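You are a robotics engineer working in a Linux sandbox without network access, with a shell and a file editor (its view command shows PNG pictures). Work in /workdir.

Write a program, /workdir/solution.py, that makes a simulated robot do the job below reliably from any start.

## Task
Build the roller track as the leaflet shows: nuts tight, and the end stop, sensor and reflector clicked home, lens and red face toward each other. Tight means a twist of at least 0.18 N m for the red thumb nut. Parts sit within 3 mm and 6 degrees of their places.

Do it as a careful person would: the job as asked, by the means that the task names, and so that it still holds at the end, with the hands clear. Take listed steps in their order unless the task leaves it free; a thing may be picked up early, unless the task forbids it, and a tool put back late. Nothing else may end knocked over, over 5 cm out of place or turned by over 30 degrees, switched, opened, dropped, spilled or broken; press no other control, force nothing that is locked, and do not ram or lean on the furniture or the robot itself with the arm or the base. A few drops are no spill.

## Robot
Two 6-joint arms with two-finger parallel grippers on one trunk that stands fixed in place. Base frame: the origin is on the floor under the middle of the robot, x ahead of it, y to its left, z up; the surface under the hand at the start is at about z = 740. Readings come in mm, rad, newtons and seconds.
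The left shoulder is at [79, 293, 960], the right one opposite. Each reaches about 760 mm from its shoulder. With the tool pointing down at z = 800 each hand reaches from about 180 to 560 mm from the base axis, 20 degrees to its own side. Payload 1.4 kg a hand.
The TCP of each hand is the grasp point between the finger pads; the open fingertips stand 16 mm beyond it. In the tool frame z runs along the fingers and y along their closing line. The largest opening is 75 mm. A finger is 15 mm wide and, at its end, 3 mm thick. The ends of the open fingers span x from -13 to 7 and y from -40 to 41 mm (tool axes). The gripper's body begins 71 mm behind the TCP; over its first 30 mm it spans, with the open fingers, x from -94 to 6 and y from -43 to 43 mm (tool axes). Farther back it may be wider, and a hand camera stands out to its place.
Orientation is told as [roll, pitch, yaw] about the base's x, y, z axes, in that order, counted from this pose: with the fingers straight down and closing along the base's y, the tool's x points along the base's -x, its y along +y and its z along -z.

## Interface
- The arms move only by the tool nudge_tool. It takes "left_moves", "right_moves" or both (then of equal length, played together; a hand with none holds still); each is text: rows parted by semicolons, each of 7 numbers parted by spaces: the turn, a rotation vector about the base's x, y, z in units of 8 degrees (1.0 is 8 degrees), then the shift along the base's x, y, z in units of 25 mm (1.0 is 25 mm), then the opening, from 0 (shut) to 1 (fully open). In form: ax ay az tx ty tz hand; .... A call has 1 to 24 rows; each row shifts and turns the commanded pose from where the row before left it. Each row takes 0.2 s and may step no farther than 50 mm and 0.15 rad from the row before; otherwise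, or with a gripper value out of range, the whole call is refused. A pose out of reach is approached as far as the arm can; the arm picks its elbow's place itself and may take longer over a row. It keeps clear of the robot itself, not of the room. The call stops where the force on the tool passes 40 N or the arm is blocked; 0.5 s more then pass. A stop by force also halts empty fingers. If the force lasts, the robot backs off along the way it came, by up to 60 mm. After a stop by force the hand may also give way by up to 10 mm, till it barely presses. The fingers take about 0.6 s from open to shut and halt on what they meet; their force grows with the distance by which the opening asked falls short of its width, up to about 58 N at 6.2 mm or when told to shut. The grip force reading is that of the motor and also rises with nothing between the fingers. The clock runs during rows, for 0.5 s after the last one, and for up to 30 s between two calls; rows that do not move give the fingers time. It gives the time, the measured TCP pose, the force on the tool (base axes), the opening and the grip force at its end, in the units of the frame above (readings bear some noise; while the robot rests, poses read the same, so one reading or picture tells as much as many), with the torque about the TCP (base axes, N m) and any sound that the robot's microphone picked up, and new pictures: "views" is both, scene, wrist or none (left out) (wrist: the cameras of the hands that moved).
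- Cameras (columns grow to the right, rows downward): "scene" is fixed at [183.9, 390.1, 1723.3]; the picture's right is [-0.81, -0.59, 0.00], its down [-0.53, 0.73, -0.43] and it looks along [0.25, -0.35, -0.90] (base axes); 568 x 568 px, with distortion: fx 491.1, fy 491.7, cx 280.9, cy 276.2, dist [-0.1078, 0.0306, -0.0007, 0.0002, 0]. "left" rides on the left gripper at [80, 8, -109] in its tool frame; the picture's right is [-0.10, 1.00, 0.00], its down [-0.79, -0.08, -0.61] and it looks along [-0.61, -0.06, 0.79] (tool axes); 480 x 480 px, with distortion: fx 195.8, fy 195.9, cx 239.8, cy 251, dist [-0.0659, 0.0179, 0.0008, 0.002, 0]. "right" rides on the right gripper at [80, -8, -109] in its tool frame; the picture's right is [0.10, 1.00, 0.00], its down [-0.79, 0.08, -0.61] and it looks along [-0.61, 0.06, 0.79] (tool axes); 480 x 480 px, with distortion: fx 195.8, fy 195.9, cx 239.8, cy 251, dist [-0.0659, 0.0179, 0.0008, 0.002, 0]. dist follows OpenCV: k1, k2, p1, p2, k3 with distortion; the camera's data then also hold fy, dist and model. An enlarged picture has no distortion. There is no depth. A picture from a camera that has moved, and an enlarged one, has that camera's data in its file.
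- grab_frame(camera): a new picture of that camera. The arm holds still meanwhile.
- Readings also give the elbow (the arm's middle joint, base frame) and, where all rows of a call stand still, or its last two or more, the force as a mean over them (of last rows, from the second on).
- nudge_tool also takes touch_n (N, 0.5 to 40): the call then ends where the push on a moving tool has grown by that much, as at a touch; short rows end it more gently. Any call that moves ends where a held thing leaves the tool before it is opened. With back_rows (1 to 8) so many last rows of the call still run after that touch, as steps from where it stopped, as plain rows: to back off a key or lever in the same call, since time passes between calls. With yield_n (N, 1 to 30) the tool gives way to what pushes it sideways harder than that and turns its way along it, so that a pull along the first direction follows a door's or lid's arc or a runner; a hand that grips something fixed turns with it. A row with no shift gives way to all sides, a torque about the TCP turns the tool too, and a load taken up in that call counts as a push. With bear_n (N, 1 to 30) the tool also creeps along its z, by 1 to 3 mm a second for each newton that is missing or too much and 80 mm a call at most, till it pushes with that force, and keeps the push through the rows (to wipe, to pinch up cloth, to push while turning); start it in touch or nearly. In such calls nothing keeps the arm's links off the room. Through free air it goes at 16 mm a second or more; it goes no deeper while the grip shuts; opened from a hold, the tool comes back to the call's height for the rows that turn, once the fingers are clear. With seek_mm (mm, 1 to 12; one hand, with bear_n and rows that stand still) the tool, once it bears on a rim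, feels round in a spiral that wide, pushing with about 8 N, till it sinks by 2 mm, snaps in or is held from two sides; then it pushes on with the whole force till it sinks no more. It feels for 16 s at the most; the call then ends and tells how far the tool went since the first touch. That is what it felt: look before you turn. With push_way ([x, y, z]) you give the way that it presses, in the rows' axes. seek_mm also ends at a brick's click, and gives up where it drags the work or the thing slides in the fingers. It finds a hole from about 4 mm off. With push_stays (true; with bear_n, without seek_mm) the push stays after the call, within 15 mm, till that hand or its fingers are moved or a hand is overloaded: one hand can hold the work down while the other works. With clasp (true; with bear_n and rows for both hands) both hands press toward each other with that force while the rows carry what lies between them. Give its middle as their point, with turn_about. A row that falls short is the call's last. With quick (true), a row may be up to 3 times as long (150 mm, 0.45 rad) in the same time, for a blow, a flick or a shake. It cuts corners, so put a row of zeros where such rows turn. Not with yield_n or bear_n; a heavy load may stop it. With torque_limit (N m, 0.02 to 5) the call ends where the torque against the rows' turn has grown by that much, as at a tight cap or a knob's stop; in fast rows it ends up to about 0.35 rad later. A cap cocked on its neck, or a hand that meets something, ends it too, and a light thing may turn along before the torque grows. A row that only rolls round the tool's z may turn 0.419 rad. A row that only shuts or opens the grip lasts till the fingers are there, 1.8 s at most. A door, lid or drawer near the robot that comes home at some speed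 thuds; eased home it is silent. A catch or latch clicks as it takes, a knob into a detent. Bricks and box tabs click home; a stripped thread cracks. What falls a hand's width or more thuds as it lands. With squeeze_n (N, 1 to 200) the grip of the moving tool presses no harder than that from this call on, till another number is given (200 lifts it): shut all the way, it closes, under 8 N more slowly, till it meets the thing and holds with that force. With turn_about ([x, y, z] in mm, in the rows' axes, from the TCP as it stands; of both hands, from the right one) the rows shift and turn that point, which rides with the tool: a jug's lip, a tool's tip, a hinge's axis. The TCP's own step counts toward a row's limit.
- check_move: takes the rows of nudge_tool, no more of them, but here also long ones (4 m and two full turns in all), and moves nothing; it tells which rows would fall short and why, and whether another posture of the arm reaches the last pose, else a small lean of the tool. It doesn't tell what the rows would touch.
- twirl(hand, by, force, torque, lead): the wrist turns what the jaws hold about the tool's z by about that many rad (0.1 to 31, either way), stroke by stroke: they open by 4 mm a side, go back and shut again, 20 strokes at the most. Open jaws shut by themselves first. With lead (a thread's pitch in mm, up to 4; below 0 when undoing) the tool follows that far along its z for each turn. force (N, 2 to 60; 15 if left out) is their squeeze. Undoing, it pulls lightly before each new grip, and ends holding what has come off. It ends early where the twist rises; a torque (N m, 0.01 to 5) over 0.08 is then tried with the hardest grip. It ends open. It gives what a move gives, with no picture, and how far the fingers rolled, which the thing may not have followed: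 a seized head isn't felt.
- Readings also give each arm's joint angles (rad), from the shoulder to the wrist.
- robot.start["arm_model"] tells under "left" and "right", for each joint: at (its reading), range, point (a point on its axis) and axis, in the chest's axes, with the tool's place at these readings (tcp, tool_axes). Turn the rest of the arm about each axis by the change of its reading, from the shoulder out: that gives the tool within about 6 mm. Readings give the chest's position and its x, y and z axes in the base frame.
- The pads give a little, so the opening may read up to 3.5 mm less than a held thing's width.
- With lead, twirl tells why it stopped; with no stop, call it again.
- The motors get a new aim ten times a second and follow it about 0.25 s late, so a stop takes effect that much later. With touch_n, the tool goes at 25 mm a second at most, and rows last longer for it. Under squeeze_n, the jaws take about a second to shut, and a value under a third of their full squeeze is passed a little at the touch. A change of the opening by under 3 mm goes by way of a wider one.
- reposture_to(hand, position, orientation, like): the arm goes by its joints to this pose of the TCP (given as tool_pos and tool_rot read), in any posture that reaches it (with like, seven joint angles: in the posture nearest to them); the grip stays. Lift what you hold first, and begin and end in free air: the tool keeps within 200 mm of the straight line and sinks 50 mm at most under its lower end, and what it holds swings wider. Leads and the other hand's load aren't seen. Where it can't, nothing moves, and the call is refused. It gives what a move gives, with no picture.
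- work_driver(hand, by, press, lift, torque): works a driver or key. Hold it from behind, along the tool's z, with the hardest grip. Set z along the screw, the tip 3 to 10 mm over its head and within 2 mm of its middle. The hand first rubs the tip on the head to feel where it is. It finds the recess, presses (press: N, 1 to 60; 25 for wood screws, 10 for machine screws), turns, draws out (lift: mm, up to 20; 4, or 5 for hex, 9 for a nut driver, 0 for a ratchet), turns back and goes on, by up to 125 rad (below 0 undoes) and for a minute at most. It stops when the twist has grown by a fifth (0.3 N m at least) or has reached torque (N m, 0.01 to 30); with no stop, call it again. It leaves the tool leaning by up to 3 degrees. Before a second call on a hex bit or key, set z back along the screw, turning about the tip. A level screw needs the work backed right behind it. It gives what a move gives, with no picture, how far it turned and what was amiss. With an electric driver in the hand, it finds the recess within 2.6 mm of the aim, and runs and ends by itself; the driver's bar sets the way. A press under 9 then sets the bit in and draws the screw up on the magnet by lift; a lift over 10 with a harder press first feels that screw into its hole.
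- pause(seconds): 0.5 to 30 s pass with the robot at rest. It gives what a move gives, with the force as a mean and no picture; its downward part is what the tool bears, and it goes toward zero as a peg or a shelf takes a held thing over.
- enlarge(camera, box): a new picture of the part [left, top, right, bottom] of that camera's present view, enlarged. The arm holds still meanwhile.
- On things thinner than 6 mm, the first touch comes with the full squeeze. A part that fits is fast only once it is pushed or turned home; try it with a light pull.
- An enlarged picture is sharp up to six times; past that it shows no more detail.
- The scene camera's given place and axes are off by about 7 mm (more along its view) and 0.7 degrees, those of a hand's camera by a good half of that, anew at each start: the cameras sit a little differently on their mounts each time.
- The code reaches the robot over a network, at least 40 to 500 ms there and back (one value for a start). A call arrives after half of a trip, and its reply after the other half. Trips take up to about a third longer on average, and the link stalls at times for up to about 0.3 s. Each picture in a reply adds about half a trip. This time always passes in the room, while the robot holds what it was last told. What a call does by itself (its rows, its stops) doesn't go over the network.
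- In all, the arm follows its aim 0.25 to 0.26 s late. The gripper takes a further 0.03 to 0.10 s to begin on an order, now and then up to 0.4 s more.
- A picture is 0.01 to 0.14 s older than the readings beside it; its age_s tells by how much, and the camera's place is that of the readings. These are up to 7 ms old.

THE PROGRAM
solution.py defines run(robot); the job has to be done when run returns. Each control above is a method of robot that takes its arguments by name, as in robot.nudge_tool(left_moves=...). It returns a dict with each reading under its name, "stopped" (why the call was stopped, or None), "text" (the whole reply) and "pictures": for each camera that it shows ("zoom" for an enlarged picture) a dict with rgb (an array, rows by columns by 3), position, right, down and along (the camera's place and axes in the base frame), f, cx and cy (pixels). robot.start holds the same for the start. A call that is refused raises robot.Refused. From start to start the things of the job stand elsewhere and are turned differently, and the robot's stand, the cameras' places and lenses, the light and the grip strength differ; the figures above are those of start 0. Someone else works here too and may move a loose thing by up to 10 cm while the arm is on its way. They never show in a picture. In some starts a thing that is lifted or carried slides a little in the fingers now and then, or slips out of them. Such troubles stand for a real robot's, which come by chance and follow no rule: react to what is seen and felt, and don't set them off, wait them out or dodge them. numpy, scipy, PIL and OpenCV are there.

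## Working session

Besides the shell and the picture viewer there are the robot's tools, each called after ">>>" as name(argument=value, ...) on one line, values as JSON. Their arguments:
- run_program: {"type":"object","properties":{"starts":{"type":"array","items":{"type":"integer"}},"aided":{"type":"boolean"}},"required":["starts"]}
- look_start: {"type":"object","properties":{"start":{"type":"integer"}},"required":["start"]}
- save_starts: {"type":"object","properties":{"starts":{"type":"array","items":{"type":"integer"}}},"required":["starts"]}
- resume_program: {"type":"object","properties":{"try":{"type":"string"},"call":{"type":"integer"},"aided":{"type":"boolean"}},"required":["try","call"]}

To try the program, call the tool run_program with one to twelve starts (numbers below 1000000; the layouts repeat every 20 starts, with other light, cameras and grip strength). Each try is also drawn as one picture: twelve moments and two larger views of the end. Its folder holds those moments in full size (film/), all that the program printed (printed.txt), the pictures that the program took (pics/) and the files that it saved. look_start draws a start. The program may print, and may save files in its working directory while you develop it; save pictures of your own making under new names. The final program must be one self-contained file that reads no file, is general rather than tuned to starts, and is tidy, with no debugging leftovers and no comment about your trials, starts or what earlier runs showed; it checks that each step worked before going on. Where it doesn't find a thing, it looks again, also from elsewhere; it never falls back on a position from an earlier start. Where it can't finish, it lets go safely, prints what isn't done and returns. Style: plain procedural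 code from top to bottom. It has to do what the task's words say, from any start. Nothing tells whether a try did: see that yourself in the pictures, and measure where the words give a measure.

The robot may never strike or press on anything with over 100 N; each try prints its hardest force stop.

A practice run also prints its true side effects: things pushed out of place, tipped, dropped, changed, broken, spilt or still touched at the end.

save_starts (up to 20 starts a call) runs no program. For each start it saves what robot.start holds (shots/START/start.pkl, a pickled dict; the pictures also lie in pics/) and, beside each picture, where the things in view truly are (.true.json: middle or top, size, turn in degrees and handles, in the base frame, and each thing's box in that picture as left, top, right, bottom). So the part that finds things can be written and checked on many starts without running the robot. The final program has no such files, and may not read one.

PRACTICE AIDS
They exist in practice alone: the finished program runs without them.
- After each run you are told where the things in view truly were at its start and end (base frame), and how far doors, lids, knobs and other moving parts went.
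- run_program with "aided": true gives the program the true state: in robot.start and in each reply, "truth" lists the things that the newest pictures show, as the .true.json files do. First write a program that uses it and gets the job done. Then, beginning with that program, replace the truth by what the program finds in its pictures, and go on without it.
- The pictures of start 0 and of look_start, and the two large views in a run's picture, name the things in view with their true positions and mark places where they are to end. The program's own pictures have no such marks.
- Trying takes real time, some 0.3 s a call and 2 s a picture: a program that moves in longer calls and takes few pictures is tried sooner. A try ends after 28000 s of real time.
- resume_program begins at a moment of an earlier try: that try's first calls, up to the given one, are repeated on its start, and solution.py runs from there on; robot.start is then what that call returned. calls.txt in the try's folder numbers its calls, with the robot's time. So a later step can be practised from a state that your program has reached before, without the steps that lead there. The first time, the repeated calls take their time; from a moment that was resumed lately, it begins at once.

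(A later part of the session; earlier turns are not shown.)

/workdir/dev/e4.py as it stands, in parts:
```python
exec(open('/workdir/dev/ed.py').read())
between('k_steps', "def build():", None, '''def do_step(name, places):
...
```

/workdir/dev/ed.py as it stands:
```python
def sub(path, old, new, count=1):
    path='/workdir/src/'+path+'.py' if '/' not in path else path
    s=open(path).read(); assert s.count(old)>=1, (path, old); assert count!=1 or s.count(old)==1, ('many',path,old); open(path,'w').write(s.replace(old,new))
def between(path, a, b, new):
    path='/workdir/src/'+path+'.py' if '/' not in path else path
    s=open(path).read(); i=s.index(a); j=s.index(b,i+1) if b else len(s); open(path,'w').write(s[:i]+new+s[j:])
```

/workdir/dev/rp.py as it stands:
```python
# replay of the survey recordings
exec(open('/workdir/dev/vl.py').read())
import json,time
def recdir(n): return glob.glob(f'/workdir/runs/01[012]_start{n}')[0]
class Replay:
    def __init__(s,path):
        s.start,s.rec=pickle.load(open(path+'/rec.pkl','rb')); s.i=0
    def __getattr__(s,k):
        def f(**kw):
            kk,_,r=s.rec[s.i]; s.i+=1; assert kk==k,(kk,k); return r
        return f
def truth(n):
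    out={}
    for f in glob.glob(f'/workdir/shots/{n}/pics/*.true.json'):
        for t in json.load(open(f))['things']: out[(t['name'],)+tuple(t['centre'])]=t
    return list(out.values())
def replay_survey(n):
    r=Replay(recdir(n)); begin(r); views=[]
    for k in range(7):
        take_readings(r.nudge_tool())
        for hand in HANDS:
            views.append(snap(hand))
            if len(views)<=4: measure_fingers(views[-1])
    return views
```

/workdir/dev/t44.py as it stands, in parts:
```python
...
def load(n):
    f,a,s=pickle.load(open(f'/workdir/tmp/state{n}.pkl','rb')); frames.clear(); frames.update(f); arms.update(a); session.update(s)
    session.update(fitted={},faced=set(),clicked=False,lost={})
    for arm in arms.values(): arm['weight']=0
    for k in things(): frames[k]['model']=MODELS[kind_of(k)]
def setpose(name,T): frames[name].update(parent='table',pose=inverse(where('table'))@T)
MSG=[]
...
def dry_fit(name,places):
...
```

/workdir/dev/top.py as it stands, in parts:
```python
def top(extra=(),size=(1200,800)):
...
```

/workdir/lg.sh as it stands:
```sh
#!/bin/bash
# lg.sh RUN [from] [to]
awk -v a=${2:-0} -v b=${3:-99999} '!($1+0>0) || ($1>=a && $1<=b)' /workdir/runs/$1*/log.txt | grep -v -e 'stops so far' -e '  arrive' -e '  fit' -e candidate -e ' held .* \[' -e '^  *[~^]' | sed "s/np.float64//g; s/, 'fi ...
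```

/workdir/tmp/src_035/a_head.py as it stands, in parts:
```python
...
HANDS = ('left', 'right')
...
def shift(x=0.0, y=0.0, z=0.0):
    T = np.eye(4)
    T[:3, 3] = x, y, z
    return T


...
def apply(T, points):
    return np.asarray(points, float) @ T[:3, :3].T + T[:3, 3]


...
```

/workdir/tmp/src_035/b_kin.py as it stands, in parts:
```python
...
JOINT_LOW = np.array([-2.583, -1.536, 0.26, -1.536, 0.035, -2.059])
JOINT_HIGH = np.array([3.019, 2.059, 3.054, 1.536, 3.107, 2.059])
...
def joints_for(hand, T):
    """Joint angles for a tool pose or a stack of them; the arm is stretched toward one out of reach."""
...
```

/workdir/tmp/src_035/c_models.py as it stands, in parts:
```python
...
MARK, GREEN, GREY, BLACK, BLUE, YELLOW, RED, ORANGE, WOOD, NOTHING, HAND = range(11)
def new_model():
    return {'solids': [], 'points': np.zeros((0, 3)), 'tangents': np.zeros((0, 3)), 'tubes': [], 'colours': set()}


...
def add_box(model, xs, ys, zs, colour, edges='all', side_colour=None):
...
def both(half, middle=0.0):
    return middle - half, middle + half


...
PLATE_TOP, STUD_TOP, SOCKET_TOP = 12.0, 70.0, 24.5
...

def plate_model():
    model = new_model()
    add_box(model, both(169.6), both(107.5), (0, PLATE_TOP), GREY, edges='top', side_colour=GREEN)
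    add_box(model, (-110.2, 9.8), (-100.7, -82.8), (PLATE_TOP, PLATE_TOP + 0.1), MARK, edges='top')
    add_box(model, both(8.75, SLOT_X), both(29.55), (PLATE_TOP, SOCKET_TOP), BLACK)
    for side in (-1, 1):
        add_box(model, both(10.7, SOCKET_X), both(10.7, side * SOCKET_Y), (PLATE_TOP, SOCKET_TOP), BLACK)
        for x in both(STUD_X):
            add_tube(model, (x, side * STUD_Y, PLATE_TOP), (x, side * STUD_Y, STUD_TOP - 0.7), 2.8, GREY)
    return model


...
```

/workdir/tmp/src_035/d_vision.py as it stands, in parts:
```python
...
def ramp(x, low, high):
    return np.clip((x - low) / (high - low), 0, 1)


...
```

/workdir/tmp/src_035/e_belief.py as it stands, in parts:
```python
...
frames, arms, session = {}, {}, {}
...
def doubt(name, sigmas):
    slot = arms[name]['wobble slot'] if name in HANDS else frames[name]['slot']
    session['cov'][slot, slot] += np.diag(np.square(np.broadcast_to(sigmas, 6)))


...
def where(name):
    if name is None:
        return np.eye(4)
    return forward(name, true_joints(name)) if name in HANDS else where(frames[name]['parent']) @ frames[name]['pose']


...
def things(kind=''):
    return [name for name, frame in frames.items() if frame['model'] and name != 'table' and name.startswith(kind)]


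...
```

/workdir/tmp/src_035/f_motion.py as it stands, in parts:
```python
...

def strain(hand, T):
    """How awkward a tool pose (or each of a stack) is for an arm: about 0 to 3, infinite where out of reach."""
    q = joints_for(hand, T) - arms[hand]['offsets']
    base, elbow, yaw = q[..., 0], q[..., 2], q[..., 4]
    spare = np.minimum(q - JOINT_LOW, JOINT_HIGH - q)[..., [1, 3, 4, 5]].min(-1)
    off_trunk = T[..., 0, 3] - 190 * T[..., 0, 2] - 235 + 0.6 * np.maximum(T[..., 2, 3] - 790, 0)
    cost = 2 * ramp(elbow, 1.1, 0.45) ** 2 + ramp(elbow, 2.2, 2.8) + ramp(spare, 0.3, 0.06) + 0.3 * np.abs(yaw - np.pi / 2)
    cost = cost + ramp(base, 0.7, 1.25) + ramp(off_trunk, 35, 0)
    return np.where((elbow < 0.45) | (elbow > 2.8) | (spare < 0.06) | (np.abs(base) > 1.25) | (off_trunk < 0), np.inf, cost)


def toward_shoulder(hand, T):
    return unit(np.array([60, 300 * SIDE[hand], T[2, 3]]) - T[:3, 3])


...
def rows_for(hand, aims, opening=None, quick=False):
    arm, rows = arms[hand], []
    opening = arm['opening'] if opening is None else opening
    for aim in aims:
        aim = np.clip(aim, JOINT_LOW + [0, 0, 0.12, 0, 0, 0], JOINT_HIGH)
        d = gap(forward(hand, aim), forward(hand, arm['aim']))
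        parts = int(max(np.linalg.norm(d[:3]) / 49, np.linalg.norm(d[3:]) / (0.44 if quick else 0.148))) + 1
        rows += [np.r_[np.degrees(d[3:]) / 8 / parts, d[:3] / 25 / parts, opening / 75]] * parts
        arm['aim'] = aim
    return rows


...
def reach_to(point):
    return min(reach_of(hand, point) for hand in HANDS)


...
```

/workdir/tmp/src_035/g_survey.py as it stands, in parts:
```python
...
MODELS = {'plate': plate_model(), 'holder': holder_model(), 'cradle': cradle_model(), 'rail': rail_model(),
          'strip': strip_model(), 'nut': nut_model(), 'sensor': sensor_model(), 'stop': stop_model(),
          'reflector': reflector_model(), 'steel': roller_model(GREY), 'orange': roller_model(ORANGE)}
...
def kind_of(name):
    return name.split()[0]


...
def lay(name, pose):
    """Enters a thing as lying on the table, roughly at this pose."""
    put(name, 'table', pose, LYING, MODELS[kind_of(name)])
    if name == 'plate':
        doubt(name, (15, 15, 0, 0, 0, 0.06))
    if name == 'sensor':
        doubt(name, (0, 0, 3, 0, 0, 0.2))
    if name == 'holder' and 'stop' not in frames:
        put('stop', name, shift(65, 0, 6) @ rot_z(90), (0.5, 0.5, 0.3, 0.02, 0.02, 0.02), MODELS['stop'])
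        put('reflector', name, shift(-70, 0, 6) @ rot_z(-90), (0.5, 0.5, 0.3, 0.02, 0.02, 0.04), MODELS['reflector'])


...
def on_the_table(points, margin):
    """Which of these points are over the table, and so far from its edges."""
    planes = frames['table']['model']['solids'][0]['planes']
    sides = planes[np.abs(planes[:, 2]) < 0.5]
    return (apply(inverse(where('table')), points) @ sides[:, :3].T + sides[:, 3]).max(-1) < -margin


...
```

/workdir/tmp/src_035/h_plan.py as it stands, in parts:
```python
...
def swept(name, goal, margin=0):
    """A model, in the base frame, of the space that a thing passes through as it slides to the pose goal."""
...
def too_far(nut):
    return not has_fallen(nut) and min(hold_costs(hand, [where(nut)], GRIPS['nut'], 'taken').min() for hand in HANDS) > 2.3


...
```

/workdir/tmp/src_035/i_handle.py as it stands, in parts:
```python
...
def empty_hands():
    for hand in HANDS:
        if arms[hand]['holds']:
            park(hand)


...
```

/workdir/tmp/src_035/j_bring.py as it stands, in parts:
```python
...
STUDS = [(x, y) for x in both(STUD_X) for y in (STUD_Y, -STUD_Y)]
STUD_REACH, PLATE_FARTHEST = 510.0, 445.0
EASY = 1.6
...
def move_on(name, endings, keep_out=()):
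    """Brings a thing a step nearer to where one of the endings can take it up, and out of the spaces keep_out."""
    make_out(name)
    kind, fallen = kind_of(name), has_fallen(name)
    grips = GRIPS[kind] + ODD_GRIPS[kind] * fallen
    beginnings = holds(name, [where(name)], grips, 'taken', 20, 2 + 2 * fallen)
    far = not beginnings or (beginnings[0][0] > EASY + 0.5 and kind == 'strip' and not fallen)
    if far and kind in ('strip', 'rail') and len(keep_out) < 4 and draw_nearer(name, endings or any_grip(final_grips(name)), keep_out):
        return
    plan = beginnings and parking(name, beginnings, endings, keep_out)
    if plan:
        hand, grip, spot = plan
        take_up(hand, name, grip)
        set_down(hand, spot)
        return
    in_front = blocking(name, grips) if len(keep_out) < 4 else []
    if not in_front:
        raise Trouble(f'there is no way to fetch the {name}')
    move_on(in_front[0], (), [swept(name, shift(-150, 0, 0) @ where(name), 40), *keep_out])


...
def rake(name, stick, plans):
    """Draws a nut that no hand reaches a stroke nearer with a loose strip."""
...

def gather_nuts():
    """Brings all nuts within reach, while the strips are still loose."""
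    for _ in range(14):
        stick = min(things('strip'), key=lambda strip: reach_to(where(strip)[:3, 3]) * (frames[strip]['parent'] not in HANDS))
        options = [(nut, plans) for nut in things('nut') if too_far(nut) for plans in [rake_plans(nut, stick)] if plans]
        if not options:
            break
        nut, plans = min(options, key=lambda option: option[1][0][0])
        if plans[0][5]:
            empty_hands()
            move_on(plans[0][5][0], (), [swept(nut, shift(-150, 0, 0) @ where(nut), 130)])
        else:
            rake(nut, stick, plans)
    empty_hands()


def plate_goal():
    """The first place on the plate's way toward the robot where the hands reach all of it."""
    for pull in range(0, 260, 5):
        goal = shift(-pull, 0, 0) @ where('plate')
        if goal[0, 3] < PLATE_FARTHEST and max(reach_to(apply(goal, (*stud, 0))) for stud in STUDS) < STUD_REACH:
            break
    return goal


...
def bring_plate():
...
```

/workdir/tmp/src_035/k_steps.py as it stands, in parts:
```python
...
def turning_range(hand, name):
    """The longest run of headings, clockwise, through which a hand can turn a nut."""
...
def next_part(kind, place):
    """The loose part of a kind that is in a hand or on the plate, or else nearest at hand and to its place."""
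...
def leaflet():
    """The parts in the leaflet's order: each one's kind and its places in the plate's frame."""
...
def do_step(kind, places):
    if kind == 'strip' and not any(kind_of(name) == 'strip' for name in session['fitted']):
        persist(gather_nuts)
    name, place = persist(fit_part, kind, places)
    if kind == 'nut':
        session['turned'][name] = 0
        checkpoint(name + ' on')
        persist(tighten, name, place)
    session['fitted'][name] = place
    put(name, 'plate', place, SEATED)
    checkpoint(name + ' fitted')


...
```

```bash
cd /workdir; cat > /tmp/e1.py <<'E'
exec(open('/workdir/dev/ed.py').read())
sub('src/f_motion.py', '''def strain(hand, T):''', '''def least_bend(hand):
    """The straightest elbow at which an arm stays calm; one with a sagging wrist starts to swing sooner."""
    return 0.45 + 0.25 * ramp(arms[hand]['offsets'][3], 0.03, 0.075)


def strain(hand, T):''')
sub('src/f_motion.py', '''    base, elbow, yaw = q[..., 0], q[..., 2], q[..., 4]
''', '''    base, elbow, yaw, least = q[..., 0], q[..., 2], q[..., 4], least_bend(hand)
''')
sub('src/f_motion.py', "ramp(elbow, 1.1, 0.45) ** 2", "ramp(elbow, 1.1, least) ** 2")
sub('src/f_motion.py', "np.where((elbow < 0.45) |", "np.where((elbow < least) |")
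sub('src/f_motion.py', "aim = np.clip(aim, JOINT_LOW + [0, 0, 0.12, 0, 0, 0], JOINT_HIGH)", "aim = np.clip(aim, np.r_[JOINT_LOW[:2], least_bend(hand) - 0.07, JOINT_LOW[3:]], JOINT_HIGH)")
sub('src/c_models.py', '''def plate_model():
    model = new_model()
    add_box(model, both(169.6), both(107.5), (0, PLATE_TOP), GREY, edges='top', side_colour=GREEN)
''', '''def plate_model(near_side=GREEN):
    """Its sides mirror what lies before them."""
    model = new_model()
    add_box(model, both(169.6), both(107.5), (0, PLATE_TOP), GREY, edges='top', side_colour=GREEN)
    model['solids'][0]['colours'][model['solids'][0]['planes'][:, 1].argmin()] = near_side
''')
sub('src/g_survey.py', '''        doubt(name, (15, 15, 0, 0, 0, 0.06))
''', '''        doubt(name, (15, 15, 0, 0, 0, 0.06))
        if not on_the_table(apply(where(name), (0, -107.5, 0)), 38):
            frames[name]['model'] = plate_model(HAND)
''')
E
cat dev/ed.py; python /tmp/e1.py; cat dev/t70.py; cat dev/pl.py | head -30; head -5 dev/vl.py
```

```text
def sub(path, old, new, count=1):
    path='/workdir/src/'+path+'.py' if '/' not in path else path
    s=open(path).read(); assert s.count(old)>=1, (path, old); assert count!=1 or s.count(old)==1, ('many',path,old); open(path,'w').write(s.replace(old,new))
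def between(path, a, b, new):
    path='/workdir/src/'+path+'.py' if '/' not in path else path
    s=open(path).read(); i=s.index(a); j=s.index(b,i+1) if b else len(s); open(path,'w').write(s[:i]+new+s[j:])
# replay of the entering phases: old and new misses.  t70.py KIND RUN...
exec(open('/workdir/dev/ph.py').read())
class Feeder2(Feeder):
    def grab_frame(s,camera): return {'pictures':{camera:loadpic(s.run,s.map[s.call])}}
    def enlarge(s,camera,box): return {'pictures':{'zoom':loadpic(s.run,s.map[s.call])}}
FITS=[]
def note(kind,*a):
    if kind=='fit': FITS.append(a)
def phases(run,kind):
    lines=open(f'/workdir/runs/{run}/log.txt').read().split('\n'); out=[]
    for l in lines:
        m=re.match(r'\s*(\d+)\s+\S+ CHECKPOINT (.*) held resume at (\d+)',l)
        if m and m[2].startswith(kind): out.append([m[2],int(m[3]),int(m[1]),[],True])
        m=re.match(r'\s*(\d+)\s+\S+ (line|pressed|home) (\D+\d?) (.*)',l)
        if m and out and out[-1][4] and m[3].strip()==out[-1][0]: out[-1][3].append((int(m[1]),m[2],m[4]))
        if out and (' FITTED ' in l or 'TROUBLE' in l): out[-1][4]=False
    return out
WOB=float(os.environ.get('WOB',0))
def replay(run,kind,show=None):
    pushed={a[0] for a in pickle.load(open(f'/workdir/runs/{run}/arrive.pkl','rb')) if a[-1]}
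    for name,ck,first,notes,_ in phases(run,kind):
        if not notes: continue
        load_ck(run,ck); fd=session['robot']=Feeder2(run); hand=next(h for h in HANDS if arms[h]['holds']==name)
        places=min((ps for k,ps in leaflet() if k==kind_of(name)),key=lambda ps:np.linalg.norm((ps[0]-relative(name,'plate'))[:2,3]))
        place=min(places,key=lambda p:np.linalg.norm(gap(p,relative(name,'plate'))[3:])); at={c:(k,t) for c,k,t in notes}
        for c,k,kw,r in fd.events(first+1,notes[-1][0]):
            if k=='reposture_to': take_readings(r)
            if k=='nudge_tool' and c in pushed and WOB: doubt(hand,WOB)
            if k=='grab_frame': FITS.clear(); look_at_held(hand,*landmarks()); own=FITS[-1]
            if k=='enlarge':
                view=view_from(other(hand),fd.enlarge(0,0)['pictures']['zoom']); [measure(view,t) for t in landmarks()+[name]]
            if c in at: yield name,c,at[c],misses(name,place,ENTRIES[kind_of(name)][0]),own,FITS[-1],hand
if __name__=='__main__':
    for run in sys.argv[2:]:
        for name,c,(k,t),miss,own,zo,hand in replay(run,sys.argv[1]):
            if k!='line': print(run[-2:],name,c,t,'->',miss.ravel(),'own %.2f/%.2f/%d zoom %.2f/%.2f/%d'%tuple(f[2][x] for f in (own,zo) for x in('share','support','count')),'held',relative(name,hand)[:3,3],eul(relative(name,hand))[1],flush=True)
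exec(open('/workdir/dev/rp.py').read())
def picmap(run):
    calls=[(int(l.split()[0]),l.split()[3]) for l in open(run+'/calls.txt') if len(l.split())>3]
    c=[n for n,k in calls if k in('grab_frame','enlarge')]
    p=[os.path.basename(f)[:-4] for f in sorted(glob.glob(run+'/pics/*.png'),key=lambda f:int(os.path.basename(f).split('_')[0])) if not os.path.basename(f).startswith('000')]
    return dict(zip(c[-len(p):],p))
def loadpic(run,fn):
    p=json.load(open(f'{run}/pics/{fn}.json')); p['rgb']=cv2.imread(f'{run}/pics/{fn}.png')[...,::-1].copy(); return p
def cam_of(hand,p):
    T=told(p)@inverse(camera_mount(hand)); q=joints_for(hand,T)
    return forward(hand,q+arms[hand]['offsets'])@frames[hand+' camera']['pose'],forward(hand,q+arms[hand]['offsets'])
import glob,pickle,sys,os
_src=''.join(open(f).read() for f in sorted(glob.glob('/workdir/src/[a-z]_*.py')))
exec(compile(_src,'src','exec'))
np.set_printoptions(precision=2,suppress=True,linewidth=200)
def told(p):
```

```bash
cd /workdir; sed -i "s/        load_ck(run,ck); fd=session\['robot'\]=Feeder2(run);/        load_ck(run,ck); os.environ.get('NEAR') and frames['plate'].update(model=plate_model(HAND)); fd=session['robot']=Feeder2(run);/" dev/t70.py; (python dev/t70.py sensor 035_start71 2>&1 | head -8 | cut -c1-220) & (NEAR=1 python dev/t70.py sensor 035_start71 2>&1 | head -8| cut -c1-220 | sed 's/^/N /') ; wait; ./lg.sh 035_start71 1041 1110 | cut -c1-150 | head -30
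```

```text
N 71 sensor 1074 [[-2.24, 0.59, 14.04]] 0 -> [ 9.07  0.21 11.58] own 1.00/1.00/8 zoom 0.89/0.67/118 held [11.17  0.22 70.66] -0.45
N 71 sensor 1078 [[-2.7, 0.7, 13.79]] 4 -> [ 8.39  0.69 11.61] own 1.00/1.00/11 zoom 0.87/0.65/117 held [11.04  0.25 70.54] -0.46
N 71 sensor 1083 [[2.95, 2.19, 10.27]] 6 -> [ 5.38  1.91 11.66] own 1.00/1.00/13 zoom 0.87/0.67/117 held [10.87  0.26 70.55] -0.41
N 71 sensor 1097 [[2.09, 2.03, 10.73]] 0 -> [ 2.1  -1.27 11.5 ] own 1.00/1.00/8 zoom 0.90/0.71/113 held [10.58  0.21 70.66] -0.38
N 71 sensor 1101 [[-10.11, 0.15, 6.37]] 4 -> [-1.61 -0.75  4.18] own 1.00/1.00/9 zoom 0.77/0.65/102 held [10.48  0.2  70.75] -0.38
N 71 sensor 1121 [[-0.82, 0.07, 13.76]] 0 -> [10.1  -0.47 11.5 ] own 1.00/1.00/8 zoom 0.84/0.57/95 held [10.22  0.13 70.53] -0.32
N 71 sensor 1125 [[-1.19, 0.64, 13.55]] 4 -> [ 9.43  0.07 11.55] own 1.00/1.00/8 zoom 0.86/0.62/118 held [10.11  0.12 70.53] -0.32
N 71 sensor 1130 [[6.87, 1.61, 10.54]] 6 -> [ 8.34  0.86 11.69] own 1.00/1.00/10 zoom 0.85/0.62/117 held [ 9.97  0.12 70.47] -0.3
71 sensor 1074 [[-2.24, 0.59, 14.04]] 0 -> [-2.24  0.59 14.04] own 0.00/0.12/9 zoom 0.81/0.33/124 held [ 0.08 -0.07 69.48] -0.66
71 sensor 1078 [[-2.7, 0.7, 13.79]] 4 -> [-2.7   0.7  13.79] own 1.00/1.00/9 zoom 0.79/0.29/126 held [-0.13 -0.08 69.56] -0.68
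71 sensor 1083 [[2.95, 2.19, 10.27]] 6 -> [ 2.95  2.19 10.27] own 1.00/1.00/10 zoom 0.83/0.43/118 held [ 8.7   0.01 72.35] -0.49
71 sensor 1097 [[2.09, 2.03, 10.73]] 0 -> [ 2.09  2.03 10.73] own 1.00/1.00/9 zoom 0.87/0.57/120 held [ 9.08 -0.06 72.28] -0.42
71 sensor 1101 [[-10.11, 0.15, 6.37]] 4 -> [-10.11   0.15   6.37] own 1.00/1.00/9 zoom 0.75/0.40/102 held [ 1.78 -0.45 69.74] -0.46
71 sensor 1121 [[-0.82, 0.07, 13.76]] 0 -> [-0.82  0.07 13.76] own 0.00/0.00/0 zoom 0.80/0.35/126 held [-0.63 -0.72 70.15] -0.45
71 sensor 1125 [[-1.19, 0.64, 13.55]] 4 -> [-1.19  0.64 13.55] own 0.00/0.12/9 zoom 0.77/0.31/124 held [-0.7  -0.77 70.28] -0.45
71 sensor 1130 [[6.87, 1.61, 10.54]] 6 -> [ 6.87  1.61 10.54] own 1.00/0.93/10 zoom 0.81/0.37/124 held [ 8.63 -0.64 72.38] -0.28
1042 1700.2 FITTED stop True [[-0.85, 0.61, -1.48], [-0.58, 0.61, -1.38]]
1042 1700.2 CHECKPOINT stop fitted resume at 1041
1042 1700.2 take right sensor {pitch: 10, width: 22.8, opening: 36.8, loose: 36.8} [529.66, -203.35, 737.91] 0.04
1048 1715.5 miss sensor [-0.44, -1.3, -0.03, 0.0, 0.0, 0.0]
1049 1716.8 width sensor 22.1
1055 1727.9 lookout left [345.38, 123.9, 894.88] [-75.41, 281.44, 154.93]
1057 1732.3 CHECKPOINT sensor held resume at 1056
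1063 1737.5 line sensor 16.5 [[-5.65, -1.36, -1.28]]
1067 1740.8 line sensor 16.5 [[-2.83, 0.16, 0.34]]
1071 1744.1 line sensor 16.5 [[-0.79, -0.39, 0.94]]
1074 1747.2 pressed sensor [[-2.24, 0.59, 14.04]] 0
1075 1751.6 rubbed sensor [[-2.08, 1.35, 14.07]] 4
1078 1753.2 pressed sensor [[-2.7, 0.7, 13.79]] 4
1080 1761.1 rubbed sensor [[-4.78, 2.76, 14.97]] 6
1083 1763.1 pressed sensor [[2.95, 2.19, 10.27]] 6
1089 1768.9 line sensor 16.5 [[2.06, -0.55, -0.81]]
1094 1773.3 line sensor 16.5 [[0.47, -1.04, -0.71]]
1097 1776.6 pressed sensor [[2.09, 2.03, 10.73]] 0
1098 1781.3 rubbed sensor [[-0.86, 3.62, 8.5]] 4
1101 1782.7 pressed sensor [[-10.11, 0.15, 6.37]] 4
1106 1787.9 line sensor 16.5 [[0.31, -1.87, -0.01]]
1110 1791.2 line sensor 16.5 [[-2.11, 0.53, 0.07]]
```

```bash
cd /workdir; cat dev/top.py; cat > dev/t96.py <<'E'
# dry run of gather_nuts from a checkpoint:  t96.py RUN CK
import sys
RUN,CK=sys.argv[1:3]; __name__='x'
exec(open('/workdir/dev/t44.py').read()); exec(open('/workdir/dev/top.py').read())
f,a,s,calls=pickle.load(open(f'/workdir/runs/{RUN}/ck/{CK}.pkl','rb'))
frames.clear(); frames.update({k:{**v,'model':v['model'] if k=='table' else MODELS[kind_of(k)] if v['model'] else None} for k,v in f.items()})
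arms.update(a); session.update(s)
print([arms[h]['offsets'] for h in HANDS]); cv2.imwrite('tmp/top.png',top())
_rp=rake_plans
def rake_plans(n,s):
    p=_rp(n,s); MSG.append('\n[%s %s %d %s]'%(n,s,len(p),p and (round(p[0][0],1),p[0][1],p[0][2]['pitch'],p[0][5]))); return p
try: gather_nuts()
except Trouble as e: MSG.append('!!!'+str(e))
print(*MSG); print([(x,where(x)[:2,3].round(),round(reach_to(where(x)[:3,3]))) for x in things('nut')]); cv2.imwrite('tmp/top2.png',top())
E
time python dev/t96.py 035_start67 581
```

```text
def top(extra=(),size=(1200,800)):
    im=np.full((size[1],size[0],3),255,np.uint8); k=0.8
    P=lambda p:np.round(np.c_[size[0]/2-k*p[:,1],size[1]-k*p[:,0]]).astype(np.int32)
    c=frames['table']['model']['solids'][0]['corners']; cv2.polylines(im,[cv2.convexHull(P(apply(where('table'),c)))],True,(0,160,0),1)
    for h in HANDS:
        for r in (530,704): cv2.circle(im,tuple(P(np.array([[60,300*SIDE[h]]]))[0].tolist()),int(r*k),(220,220,220),1)
    for name in things():
        for s in frames[name]['model']['solids']:
            pts=apply(where(name),s['corners'])
            if 'planes' in s: cv2.polylines(im,[cv2.convexHull(P(pts))],True,(60,60,60),1)
            else: cv2.line(im,*[tuple(x.tolist()) for x in P(pts)],(0,0,200) if 'nut' in name else (120,120,120),max(1,int(2*k*s['radius'])))
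        if frames[name]['parent'] not in('cradle',): cv2.putText(im,name,tuple(P(where(name)[None,:3,3])[0].tolist()),0,0.45,(200,0,0),1)
    for model,T,col in extra:
        for p in P(apply(T,model['points'][::3])): cv2.circle(im,tuple(p.tolist()),1,col,-1)
    return im
[array([ 0.01,  0.01,  0.  ,  0.05, -0.01, -0.02]), array([ 0.01,  0.  ,  0.01,  0.08,  0.05, -0.02])]

[nut 3 strip 1 8 (np.float64(4.1), 'right', 30, ['strip 2'])] 
[nut 4 strip 1 0 []] !!!there is no way to fetch the strip 1
[('nut 1', array([ 439., -395.]), 391), ('nut 2', array([ 349., -400.]), 306), ('nut 3', array([ 740., -426.]), 691), ('nut 4', array([ 761., -478.]), 723)]
real	0m5.065s
user	0m5.203s
sys	0m0.020s
```

View /workdir/tmp/top.png

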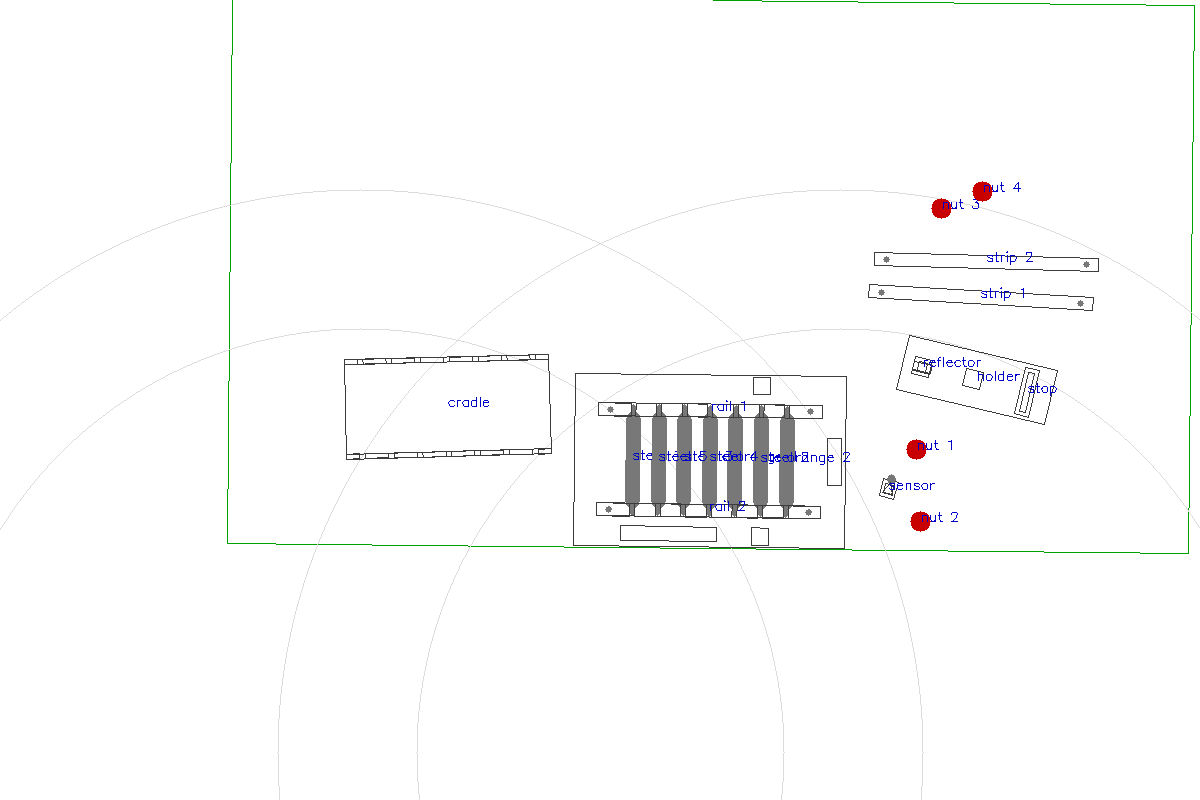

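```bash
cd /workdir; cat > /tmp/e2.py <<'E'
exec(open('/workdir/dev/ed.py').read())
between('j_bring', 'def gather_nuts():', 'def plate_goal', '''def gather_nuts():
    """Brings all nuts within reach, while a strip is still loose."""
    stick = next(strip for strip in things('strip') if strip not in session['fitted'])
    for _ in range(14):
        options = [(nut, plans) for nut in things('nut') if too_far(nut) for plans in [rake_plans(nut, stick)] if plans]
        if not options:
            break
        nut, plans = min(options, key=lambda option: option[1][0][0])
        if plans[0][5]:
            empty_hands()
            move_on(plans[0][5][0], (), [swept(nut, shift(-150, 0, 0) @ where(nut), 130)])
        else:
            rake(nut, stick, plans)
    empty_hands()


''')
sub('k_steps', "if kind == 'strip' and not any(kind_of", "if kind == 'strip' and any(kind_of")
sub('j_bring', "STUD_REACH, PLATE_FARTHEST = 510.0, 445.0", "STUD_REACH, PLATE_FARTHEST = 500.0, 445.0")
E
python /tmp/e2.py; cat > dev/t97.py <<'E'
# dry run of the plan with given wrist offsets:  t97.py OFFSET N...
import sys
OFF=sys.argv[1]; NS=list(map(int,sys.argv[2:])); __name__='x'
exec(open('/workdir/dev/t44.py').read()); exec(open('/workdir/dev/top.py').read())
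for n in NS:
    load(n); t=time.time(); MSG.clear(); out=[]
    if OFF!='-':
        for h in HANDS: arms[h]['offsets']=arms[h]['offsets'].copy(); arms[h]['offsets'][3]=float(OFF)
    try: bring_plate()
    except Trouble as e: MSG.append('!!!'+str(e)); setpose('plate',plate_goal()); cv2.imwrite(f'tmp/top_{n}_plate.png',top())
    out.append('plate %s %s %d'%(where('plate')[:2,3].round(),' '.join(m for m in MSG if '!' in m or 'drag' in m),len(MSG))); total=len(MSG)
    for i,(kind,places) in enumerate(leaflet()):
        MSG.clear()
        if kind=='strip' and any(kind_of(x)=='strip' for x in session['fitted']):
            try: gather_nuts()
            except Trouble as e: MSG.append('!!!'+str(e)); cv2.imwrite(f'tmp/top_{n}_gather.png',top())
            for a in arms.values(): a['holds']=None
            if MSG: out.append('GATHER '+' '.join(MSG)+str([round(reach_to(where(x)[:3,3])) for x in things('nut')])); total+=len(MSG); MSG.clear()
        name=next_part(kind,places[0])
        if kind=='steel' and 1<i-2<4: frames[name].update(parent='plate',pose=places[0]); session['fitted'][name]=places[0]; continue
        before=top(); dry_fit(name,places)
        if kind=='nut' and max(len(turning_range(h,name)) for h in HANDS)<70: MSG.append('!range%d'%(2.5*max(len(turning_range(h,name)) for h in HANDS)))
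        m=' '.join(MSG); total+=len(MSG)
        if '!!!' in m: cv2.imwrite(f'tmp/top_{n}_{i}.png',before)
        if len(MSG)>7 or '!' in m or re.search(r'-> \S*/(2.[3-9]|3\.)',m) or os.environ.get('ALL'): out.append(m)
    print('L',n,OFF,'moves',total,'%.0f s'%(time.time()-t),'\n      '.join(out),flush=True)
E
(timeout 570 python dev/t97.py 0.08 7 0 1 2 3 4 5 6 8 9 > tmp/dry_a.txt 2>&1 &  timeout 570 python dev/t97.py 0.08 10 11 12 13 14 15 16 17 18 19 > tmp/dry_b.txt 2>&1; wait); cat tmp/dry_a.txt tmp/dry_b.txt | cut -c1-330
```

```text
L 7 0.08 moves 38 50 s plate [ 404. -139.]  4
      !!!there is no way to fetch the strip 1
      GATHER strip 2:drag20@32/0.9; strip 2:drag20@26/1.2; !!!there is no way to fetch the strip 2[301, 392, 691, 728]
      !!!there is no way to fetch the strip 2
      !!!there is no way to fetch the nut 3
      !!!there is no way to fetch the nut 4
L 0 0.08 moves 44 50 s plate [414. -89.]  0
      GATHER strip 2:drag60@29/0.1; strip 2:r15/0.1 nut 4:rake45@15/0.6; park(610,-280,0)r15/0.0;[444, 247, 639, 659]
L 1 0.08 moves 44 53 s plate [442.  57.]  4
L 2 0.08 moves 45 57 s plate [436. -68.]  2
      strip 2:drag40@53/1.7; nut 1:r40/0.0 park(510,-280,0)r40/0.1; nut 4:r40/0.0 park(490,-540,0)r40/0.0; strip 2:drag80@47/0.1; strip 2:drag60@26/0.1; strip 2:r10/0.2LEAN7 -> r10/0.0
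L 3 0.08 moves 50 73 s plate [426.  74.]  2
      nut 2:r0/0.0 park(370,-280,0)r0/0.0; strip 1:drag40@20/0.0; nut 4:r15/0.1 park(510,-480,0)r15/0.0; strip 1:drag20@11/0.0; strip 1:r30/1.1 -> r30/0.2
L 4 0.08 moves 37 40 s plate [445. -35.]  2
      !!!there is no way to fetch the strip 2
L 5 0.08 moves 35 33 s plate [444.  32.]  0
L 6 0.08 moves 39 43 s plate [420. -84.]  2
      !!!there is no way to fetch the sensor
L 8 0.08 moves 41 42 s plate [444. -36.]  4
L 9 0.08 moves 46 58 s plate [444.  24.]  4
L 10 0.08 moves 52 70 s plate [441.  16.]  0
      GATHER strip 2:drag40@17/0.9; strip 2:r0/0.4LEAN7 park(450,-400,0)r0/0.0; strip 2:r40/0.2 nut 3:rake45@40/0.2; nut 4:rake80@40/0.2; park(550,-480,0)r40/0.1; nut 3:r47/0.1 park(610,-140,0)r47/0.2; strip 2:r40/0.1 nut 4:rake45@40/0.2; park(550,-480,0)r40/0.1;[365, 471, 573, 672]
L 11 0.08 moves 42 55 s plate [441.  20.]  2
      !!!there is no way to fetch the rail 2
L 12 0.08 moves 42 50 s plate [443. -28.]  4
L 13 0.08 moves 39 45 s plate [441.  17.]  2
L 14 0.08 moves 45 49 s plate [435.  63.]  2
L 15 0.08 moves 43 46 s plate [430. -75.]  4
L 16 0.08 moves 43 48 s plate [420.  84.]  0
L 17 0.08 moves 45 63 s plate [421. -86.]  4
L 18 0.08 moves 42 43 s plate [442.  14.]  0
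L 19 0.08 moves 38 34 s plate [444. -28.]  2
```

```bash
cd /workdir; (python dev/t97.py 0 7 4 > tmp/dry_a.txt 2>&1 &  python dev/t97.py 0 6 11 > tmp/dry_b.txt 2>&1; wait); cat tmp/dry_a.txt tmp/dry_b.txt | cut -c1-430; ls tmp/top_*; python - <<'E'
import cv2,numpy as np,glob
fs=sorted(glob.glob('/workdir/tmp/top_4_*')+glob.glob('/workdir/tmp/top_6_*')+glob.glob('/workdir/tmp/top_11_*'))+['/workdir/tmp/top_7_9.png']
ims=[cv2.imread(f)[100:620,350:1150] for f in fs[:4]]; print(fs)
cv2.imwrite('/workdir/tmp/m.png',np.vstack([np.hstack(ims[:2]),np.hstack(ims[2:4])]))
E
```

```text
L 7 0 moves 57 84 s plate [ 404. -139.]  4
      GATHER strip 2:drag40@35/1.4; strip 2:drag20@26/1.0; strip 2:r10/0.5LEAN13 park(390,-560,0)r10/0.0; strip 2:r25/0.1 nut 3:rake80@25/1.0; nut 4:rake45@25/0.7; park(670,-380,0)r25/0.0; nut 3:r40/1.2 park(550,-300,0)r40/0.0; strip 2:r40/0.0 nut 4:rake45@40/0.3; nut 4:rake44@40/0.3; park(670,-380,0)r40/0.0;[301, 392, 490, 664]
L 4 0 moves 40 39 s plate [445. -35.]  2
L 6 0 moves 40 39 s plate [420. -84.]  2
L 11 0 moves 42 52 s plate [441.  20.]  2
tmp/top_11_1.png
tmp/top_4_10.png
tmp/top_6_16.png
tmp/top_7_10.png
tmp/top_7_13.png
tmp/top_7_14.png
tmp/top_7_9.png
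tmp/top_7_gather.png
['/workdir/tmp/top_11_1.png', '/workdir/tmp/top_4_10.png', '/workdir/tmp/top_6_16.png', '/workdir/tmp/top_7_9.png']
```

View /workdir/tmp/m.png

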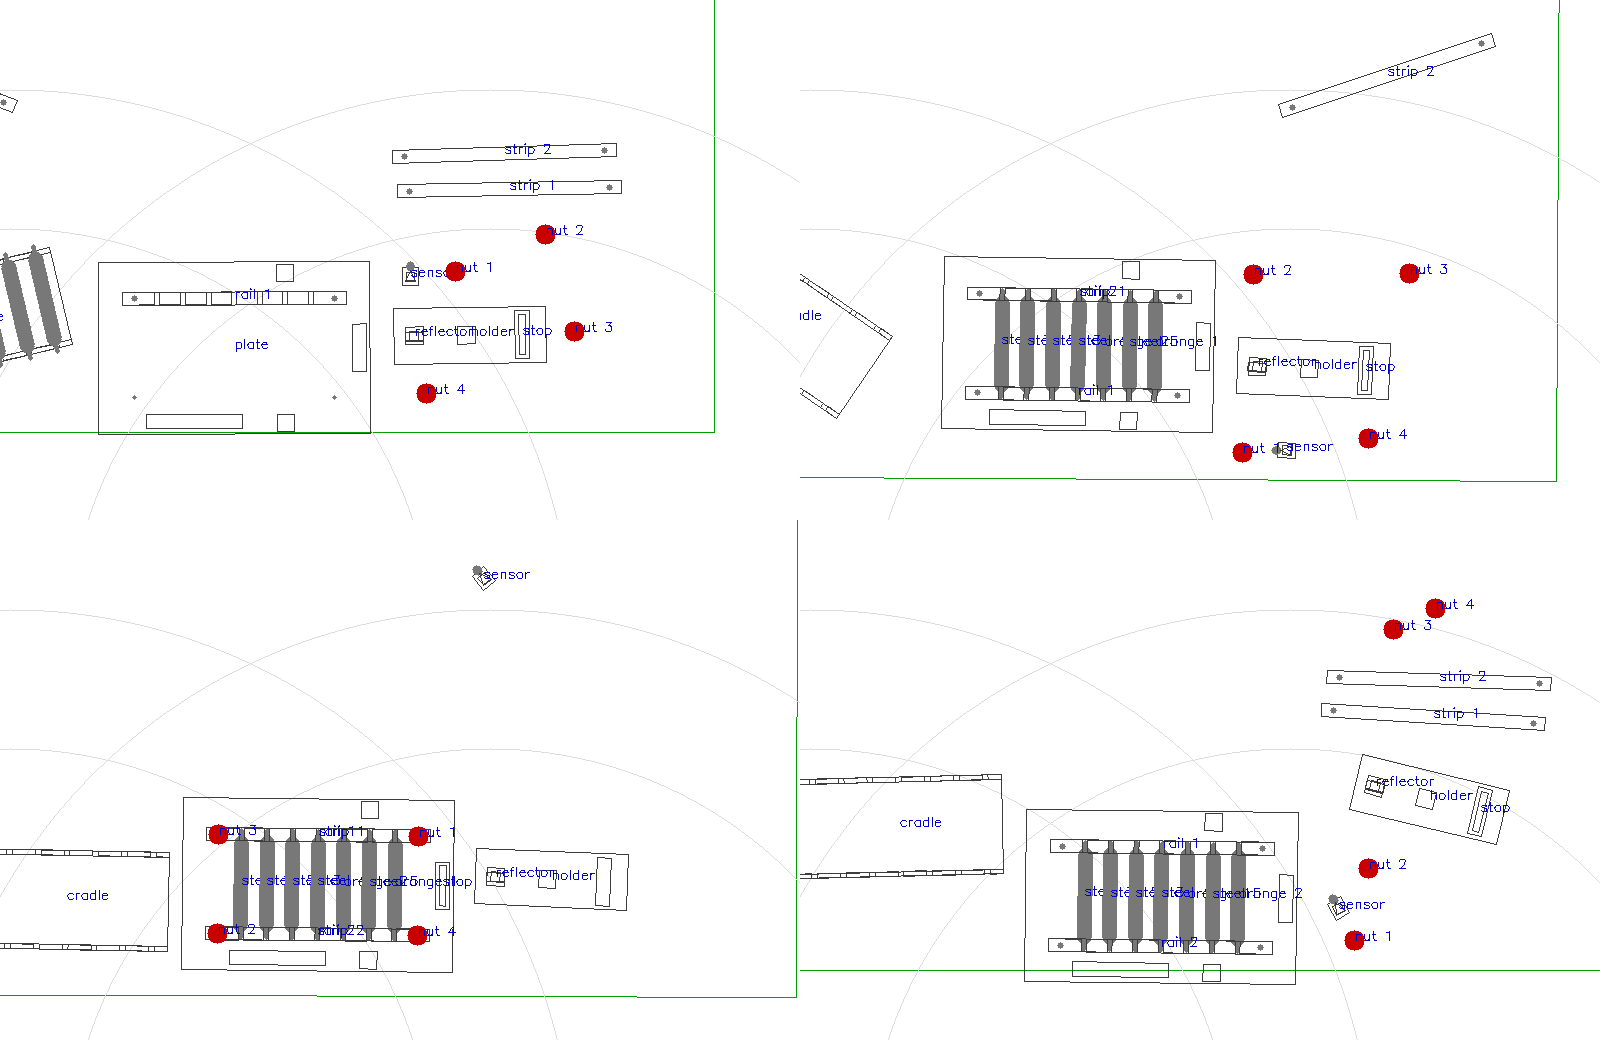

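```bash
cd /workdir; cat > /tmp/e3.py <<'E'
exec(open('/workdir/dev/ed.py').read())
between('f_motion', 'def least_bend(hand):', 'def toward_shoulder', '''def strain(hand, T):
    """How awkward a tool pose (or each of a stack) is for an arm: about 0 to 3, infinite where out of reach.

    An arm with a sagging wrist tends to swing when it is nearly straight; such a pose is the last resort."""
    q = joints_for(hand, T) - arms[hand]['offsets']
    base, elbow, yaw = q[..., 0], q[..., 2], q[..., 4]
    calm = 0.45 + 0.25 * ramp(arms[hand]['offsets'][3], 0.03, 0.075)
    spare = np.minimum(q - JOINT_LOW, JOINT_HIGH - q)[..., [1, 3, 4, 5]].min(-1)
    off_trunk = T[..., 0, 3] - 190 * T[..., 0, 2] - 235 + 0.6 * np.maximum(T[..., 2, 3] - 790, 0)
    cost = 2 * ramp(elbow, 1.1, calm) ** 2 + 60 * np.maximum(calm - elbow, 0) + ramp(elbow, 2.2, 2.8) + ramp(spare, 0.3, 0.06)
    cost = cost + 0.3 * np.abs(yaw - np.pi / 2) + ramp(base, 0.7, 1.25) + ramp(off_trunk, 35, 0)
    return np.where((elbow < 0.45) | (elbow > 2.8) | (spare < 0.06) | (np.abs(base) > 1.25) | (off_trunk < 0), np.inf, cost)


''')
sub('src/f_motion.py', "aim = np.clip(aim, np.r_[JOINT_LOW[:2], least_bend(hand) - 0.07, JOINT_LOW[3:]], JOINT_HIGH)", "aim = np.clip(aim, JOINT_LOW + [0, 0, 0.12, 0, 0, 0], JOINT_HIGH)")
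sub('j_bring', "far = not beginnings or (beginnings[0][0] > EASY + 0.5 and kind == 'strip' and not fallen)", "far = not beginnings or beginnings[0][0] > (EASY + 0.5 if kind == 'strip' and not fallen else 7)")
E
python /tmp/e3.py; (ALL=1 python dev/t97.py 0.08 7 4 > tmp/dry_a.txt 2>&1 &  ALL=1 python dev/t97.py 0.08 6 11 > tmp/dry_b.txt 2>&1; wait); cat tmp/dry_a.txt tmp/dry_b.txt | cut -c1-430 | grep -v -e steel -e orange
```

```text
L 7 0.08 moves 73 144 s plate [ 404. -139.]  4
      rail 1:l40/0.2 -> l40/0.2
      rail 2:drag80@71/1.1; rail 2:l60t/0.4 park(670,340,0)l60t/0.3; rail 2:l40/0.1 -> l40/0.4
      strip 1:r15/3.4LEAN13 park(430,-560,0)r15/0.0; strip 1:r0/0.0 -> r0/0.0
      GATHER strip 2:drag40@35/9.9; strip 2:drag20@26/4.9; strip 2:r10/1.4LEAN13 park(390,-560,0)r10/0.0; strip 2:r25/0.1 nut 3:rake45@25/0.2; park(670,-380,0)r25/0.0; nut 3:r47/2.9 park(630,-320,0)r47/0.1; nut 3:r30/0.0 park(630,-320,0)r30/0.0; nut 3:r30/0.0 park(630,-320,0)r30/0.0; nut 3:r30/0.0 park(630,-320,0)r30/0.0; nut 3:r30/0.0 park(630,-320,0)r30/0.0; nut 3:r30/0.0 park(630,-320,0)r30/0.0; nut 3:r30/0.0 park(630,-320,
      strip 2:r30/0.0 -> r30/0.3
      nut 1:r15/0.2 -> r15/0.0
      nut 2:r0/0.0 -> r0/0.0
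      nut 3:r30/0.0 -> r30/0.0
      !!!there is no way to fetch the nut 4
      stop:r20/0.0 -> r20/0.0
      sensor:r0/0.0 -> r0/0.0
      reflector:r20/0.0 -> r20/0.0
L 4 0.08 moves 40 32 s plate [445. -35.]  2
      rail 2:l30t/0.0 park(590,140,0)l30t/0.1; rail 2:l40/0.2 -> l40/0.2
      rail 1:l45t/0.0 park(590,280,0)l45t/0.2; rail 1:l20/0.1 -> l20/0.1
      strip 1:r40/0.5 -> r40/0.2
      strip 2:drag80@65/3.0; strip 2:drag80@65/1.2; strip 2:r40/0.7 -> r40/0.2
      nut 1:r30/0.4 -> r30/1.0
      nut 4:r15/0.2 -> r15/0.4
      nut 2:r0/0.0 -> r0/0.0
      nut 3:r0/0.0 -> r0/0.0
      stop:r0/0.0 -> r0/0.0
      sensor:r0/0.2 -> r0/0.0
      reflector:r20/0.0 -> r20/0.0
L 6 0.08 moves 42 49 s plate [420. -84.]  2
      rail 1:l40/0.2 -> l40/0.2
      rail 2:l50t/0.0 park(590,300,0)l50t/0.2; rail 2:l20/0.1 -> l20/0.3
      nut 1:r15/0.0 park(570,-240,0)r15/0.0; strip 1:drag40@17/0.0; strip 1:r10/1.1 -> r10/0.1
      strip 2:drag80@32/0.0; strip 2:r10/0.4LEAN7 -> r10/0.0
      nut 3:r30/0.3 -> r30/0.0
      nut 2:r0/0.0 -> r0/0.1
      nut 1:r15/0.0 -> r15/0.0
      nut 4:r0/0.0 -> r0/0.0
      stop:r0/0.0 -> r0/0.0
      sensor:r72/6.1LEAN30 park(510,-440,0)r72/0.3; sensor:r10/0.0 -> r10/0.0
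      reflector:r10/0.0 -> r10/0.0
L 11 0.08 moves 44 62 s plate [441.  20.]  2
      rail 1:l30t/0.0 park(530,540,0)l30t/0.1; rail 1:l30/0.1 -> l30/0.1
      rail 2:drag80@71/2.2; rail 2:l60t/0.1 park(550,540,0)l60t/0.3; rail 2:l20/0.0 -> l20/0.1
      nut 2:r30/0.0 park(490,-520,0)r30/0.0; strip 1:drag60@23/0.0; strip 1:r20/0.1LEAN7 -> r20/0.5
      strip 2:drag80@35/0.0; strip 2:drag20@17/0.0; strip 2:r10/0.1LEAN7 -> r10/0.1
      nut 4:l30/6.1 -> l30/0.0
      nut 3:r30/0.0 -> r30/0.4
      nut 1:r15/0.0 -> r15/0.0
      nut 2:r0/0.0 -> r0/0.0
      stop:r0/0.0 -> r0/0.0
      sensor:r10/0.0 -> r10/0.0
      reflector:r30/0.0 -> r30/0.1
```

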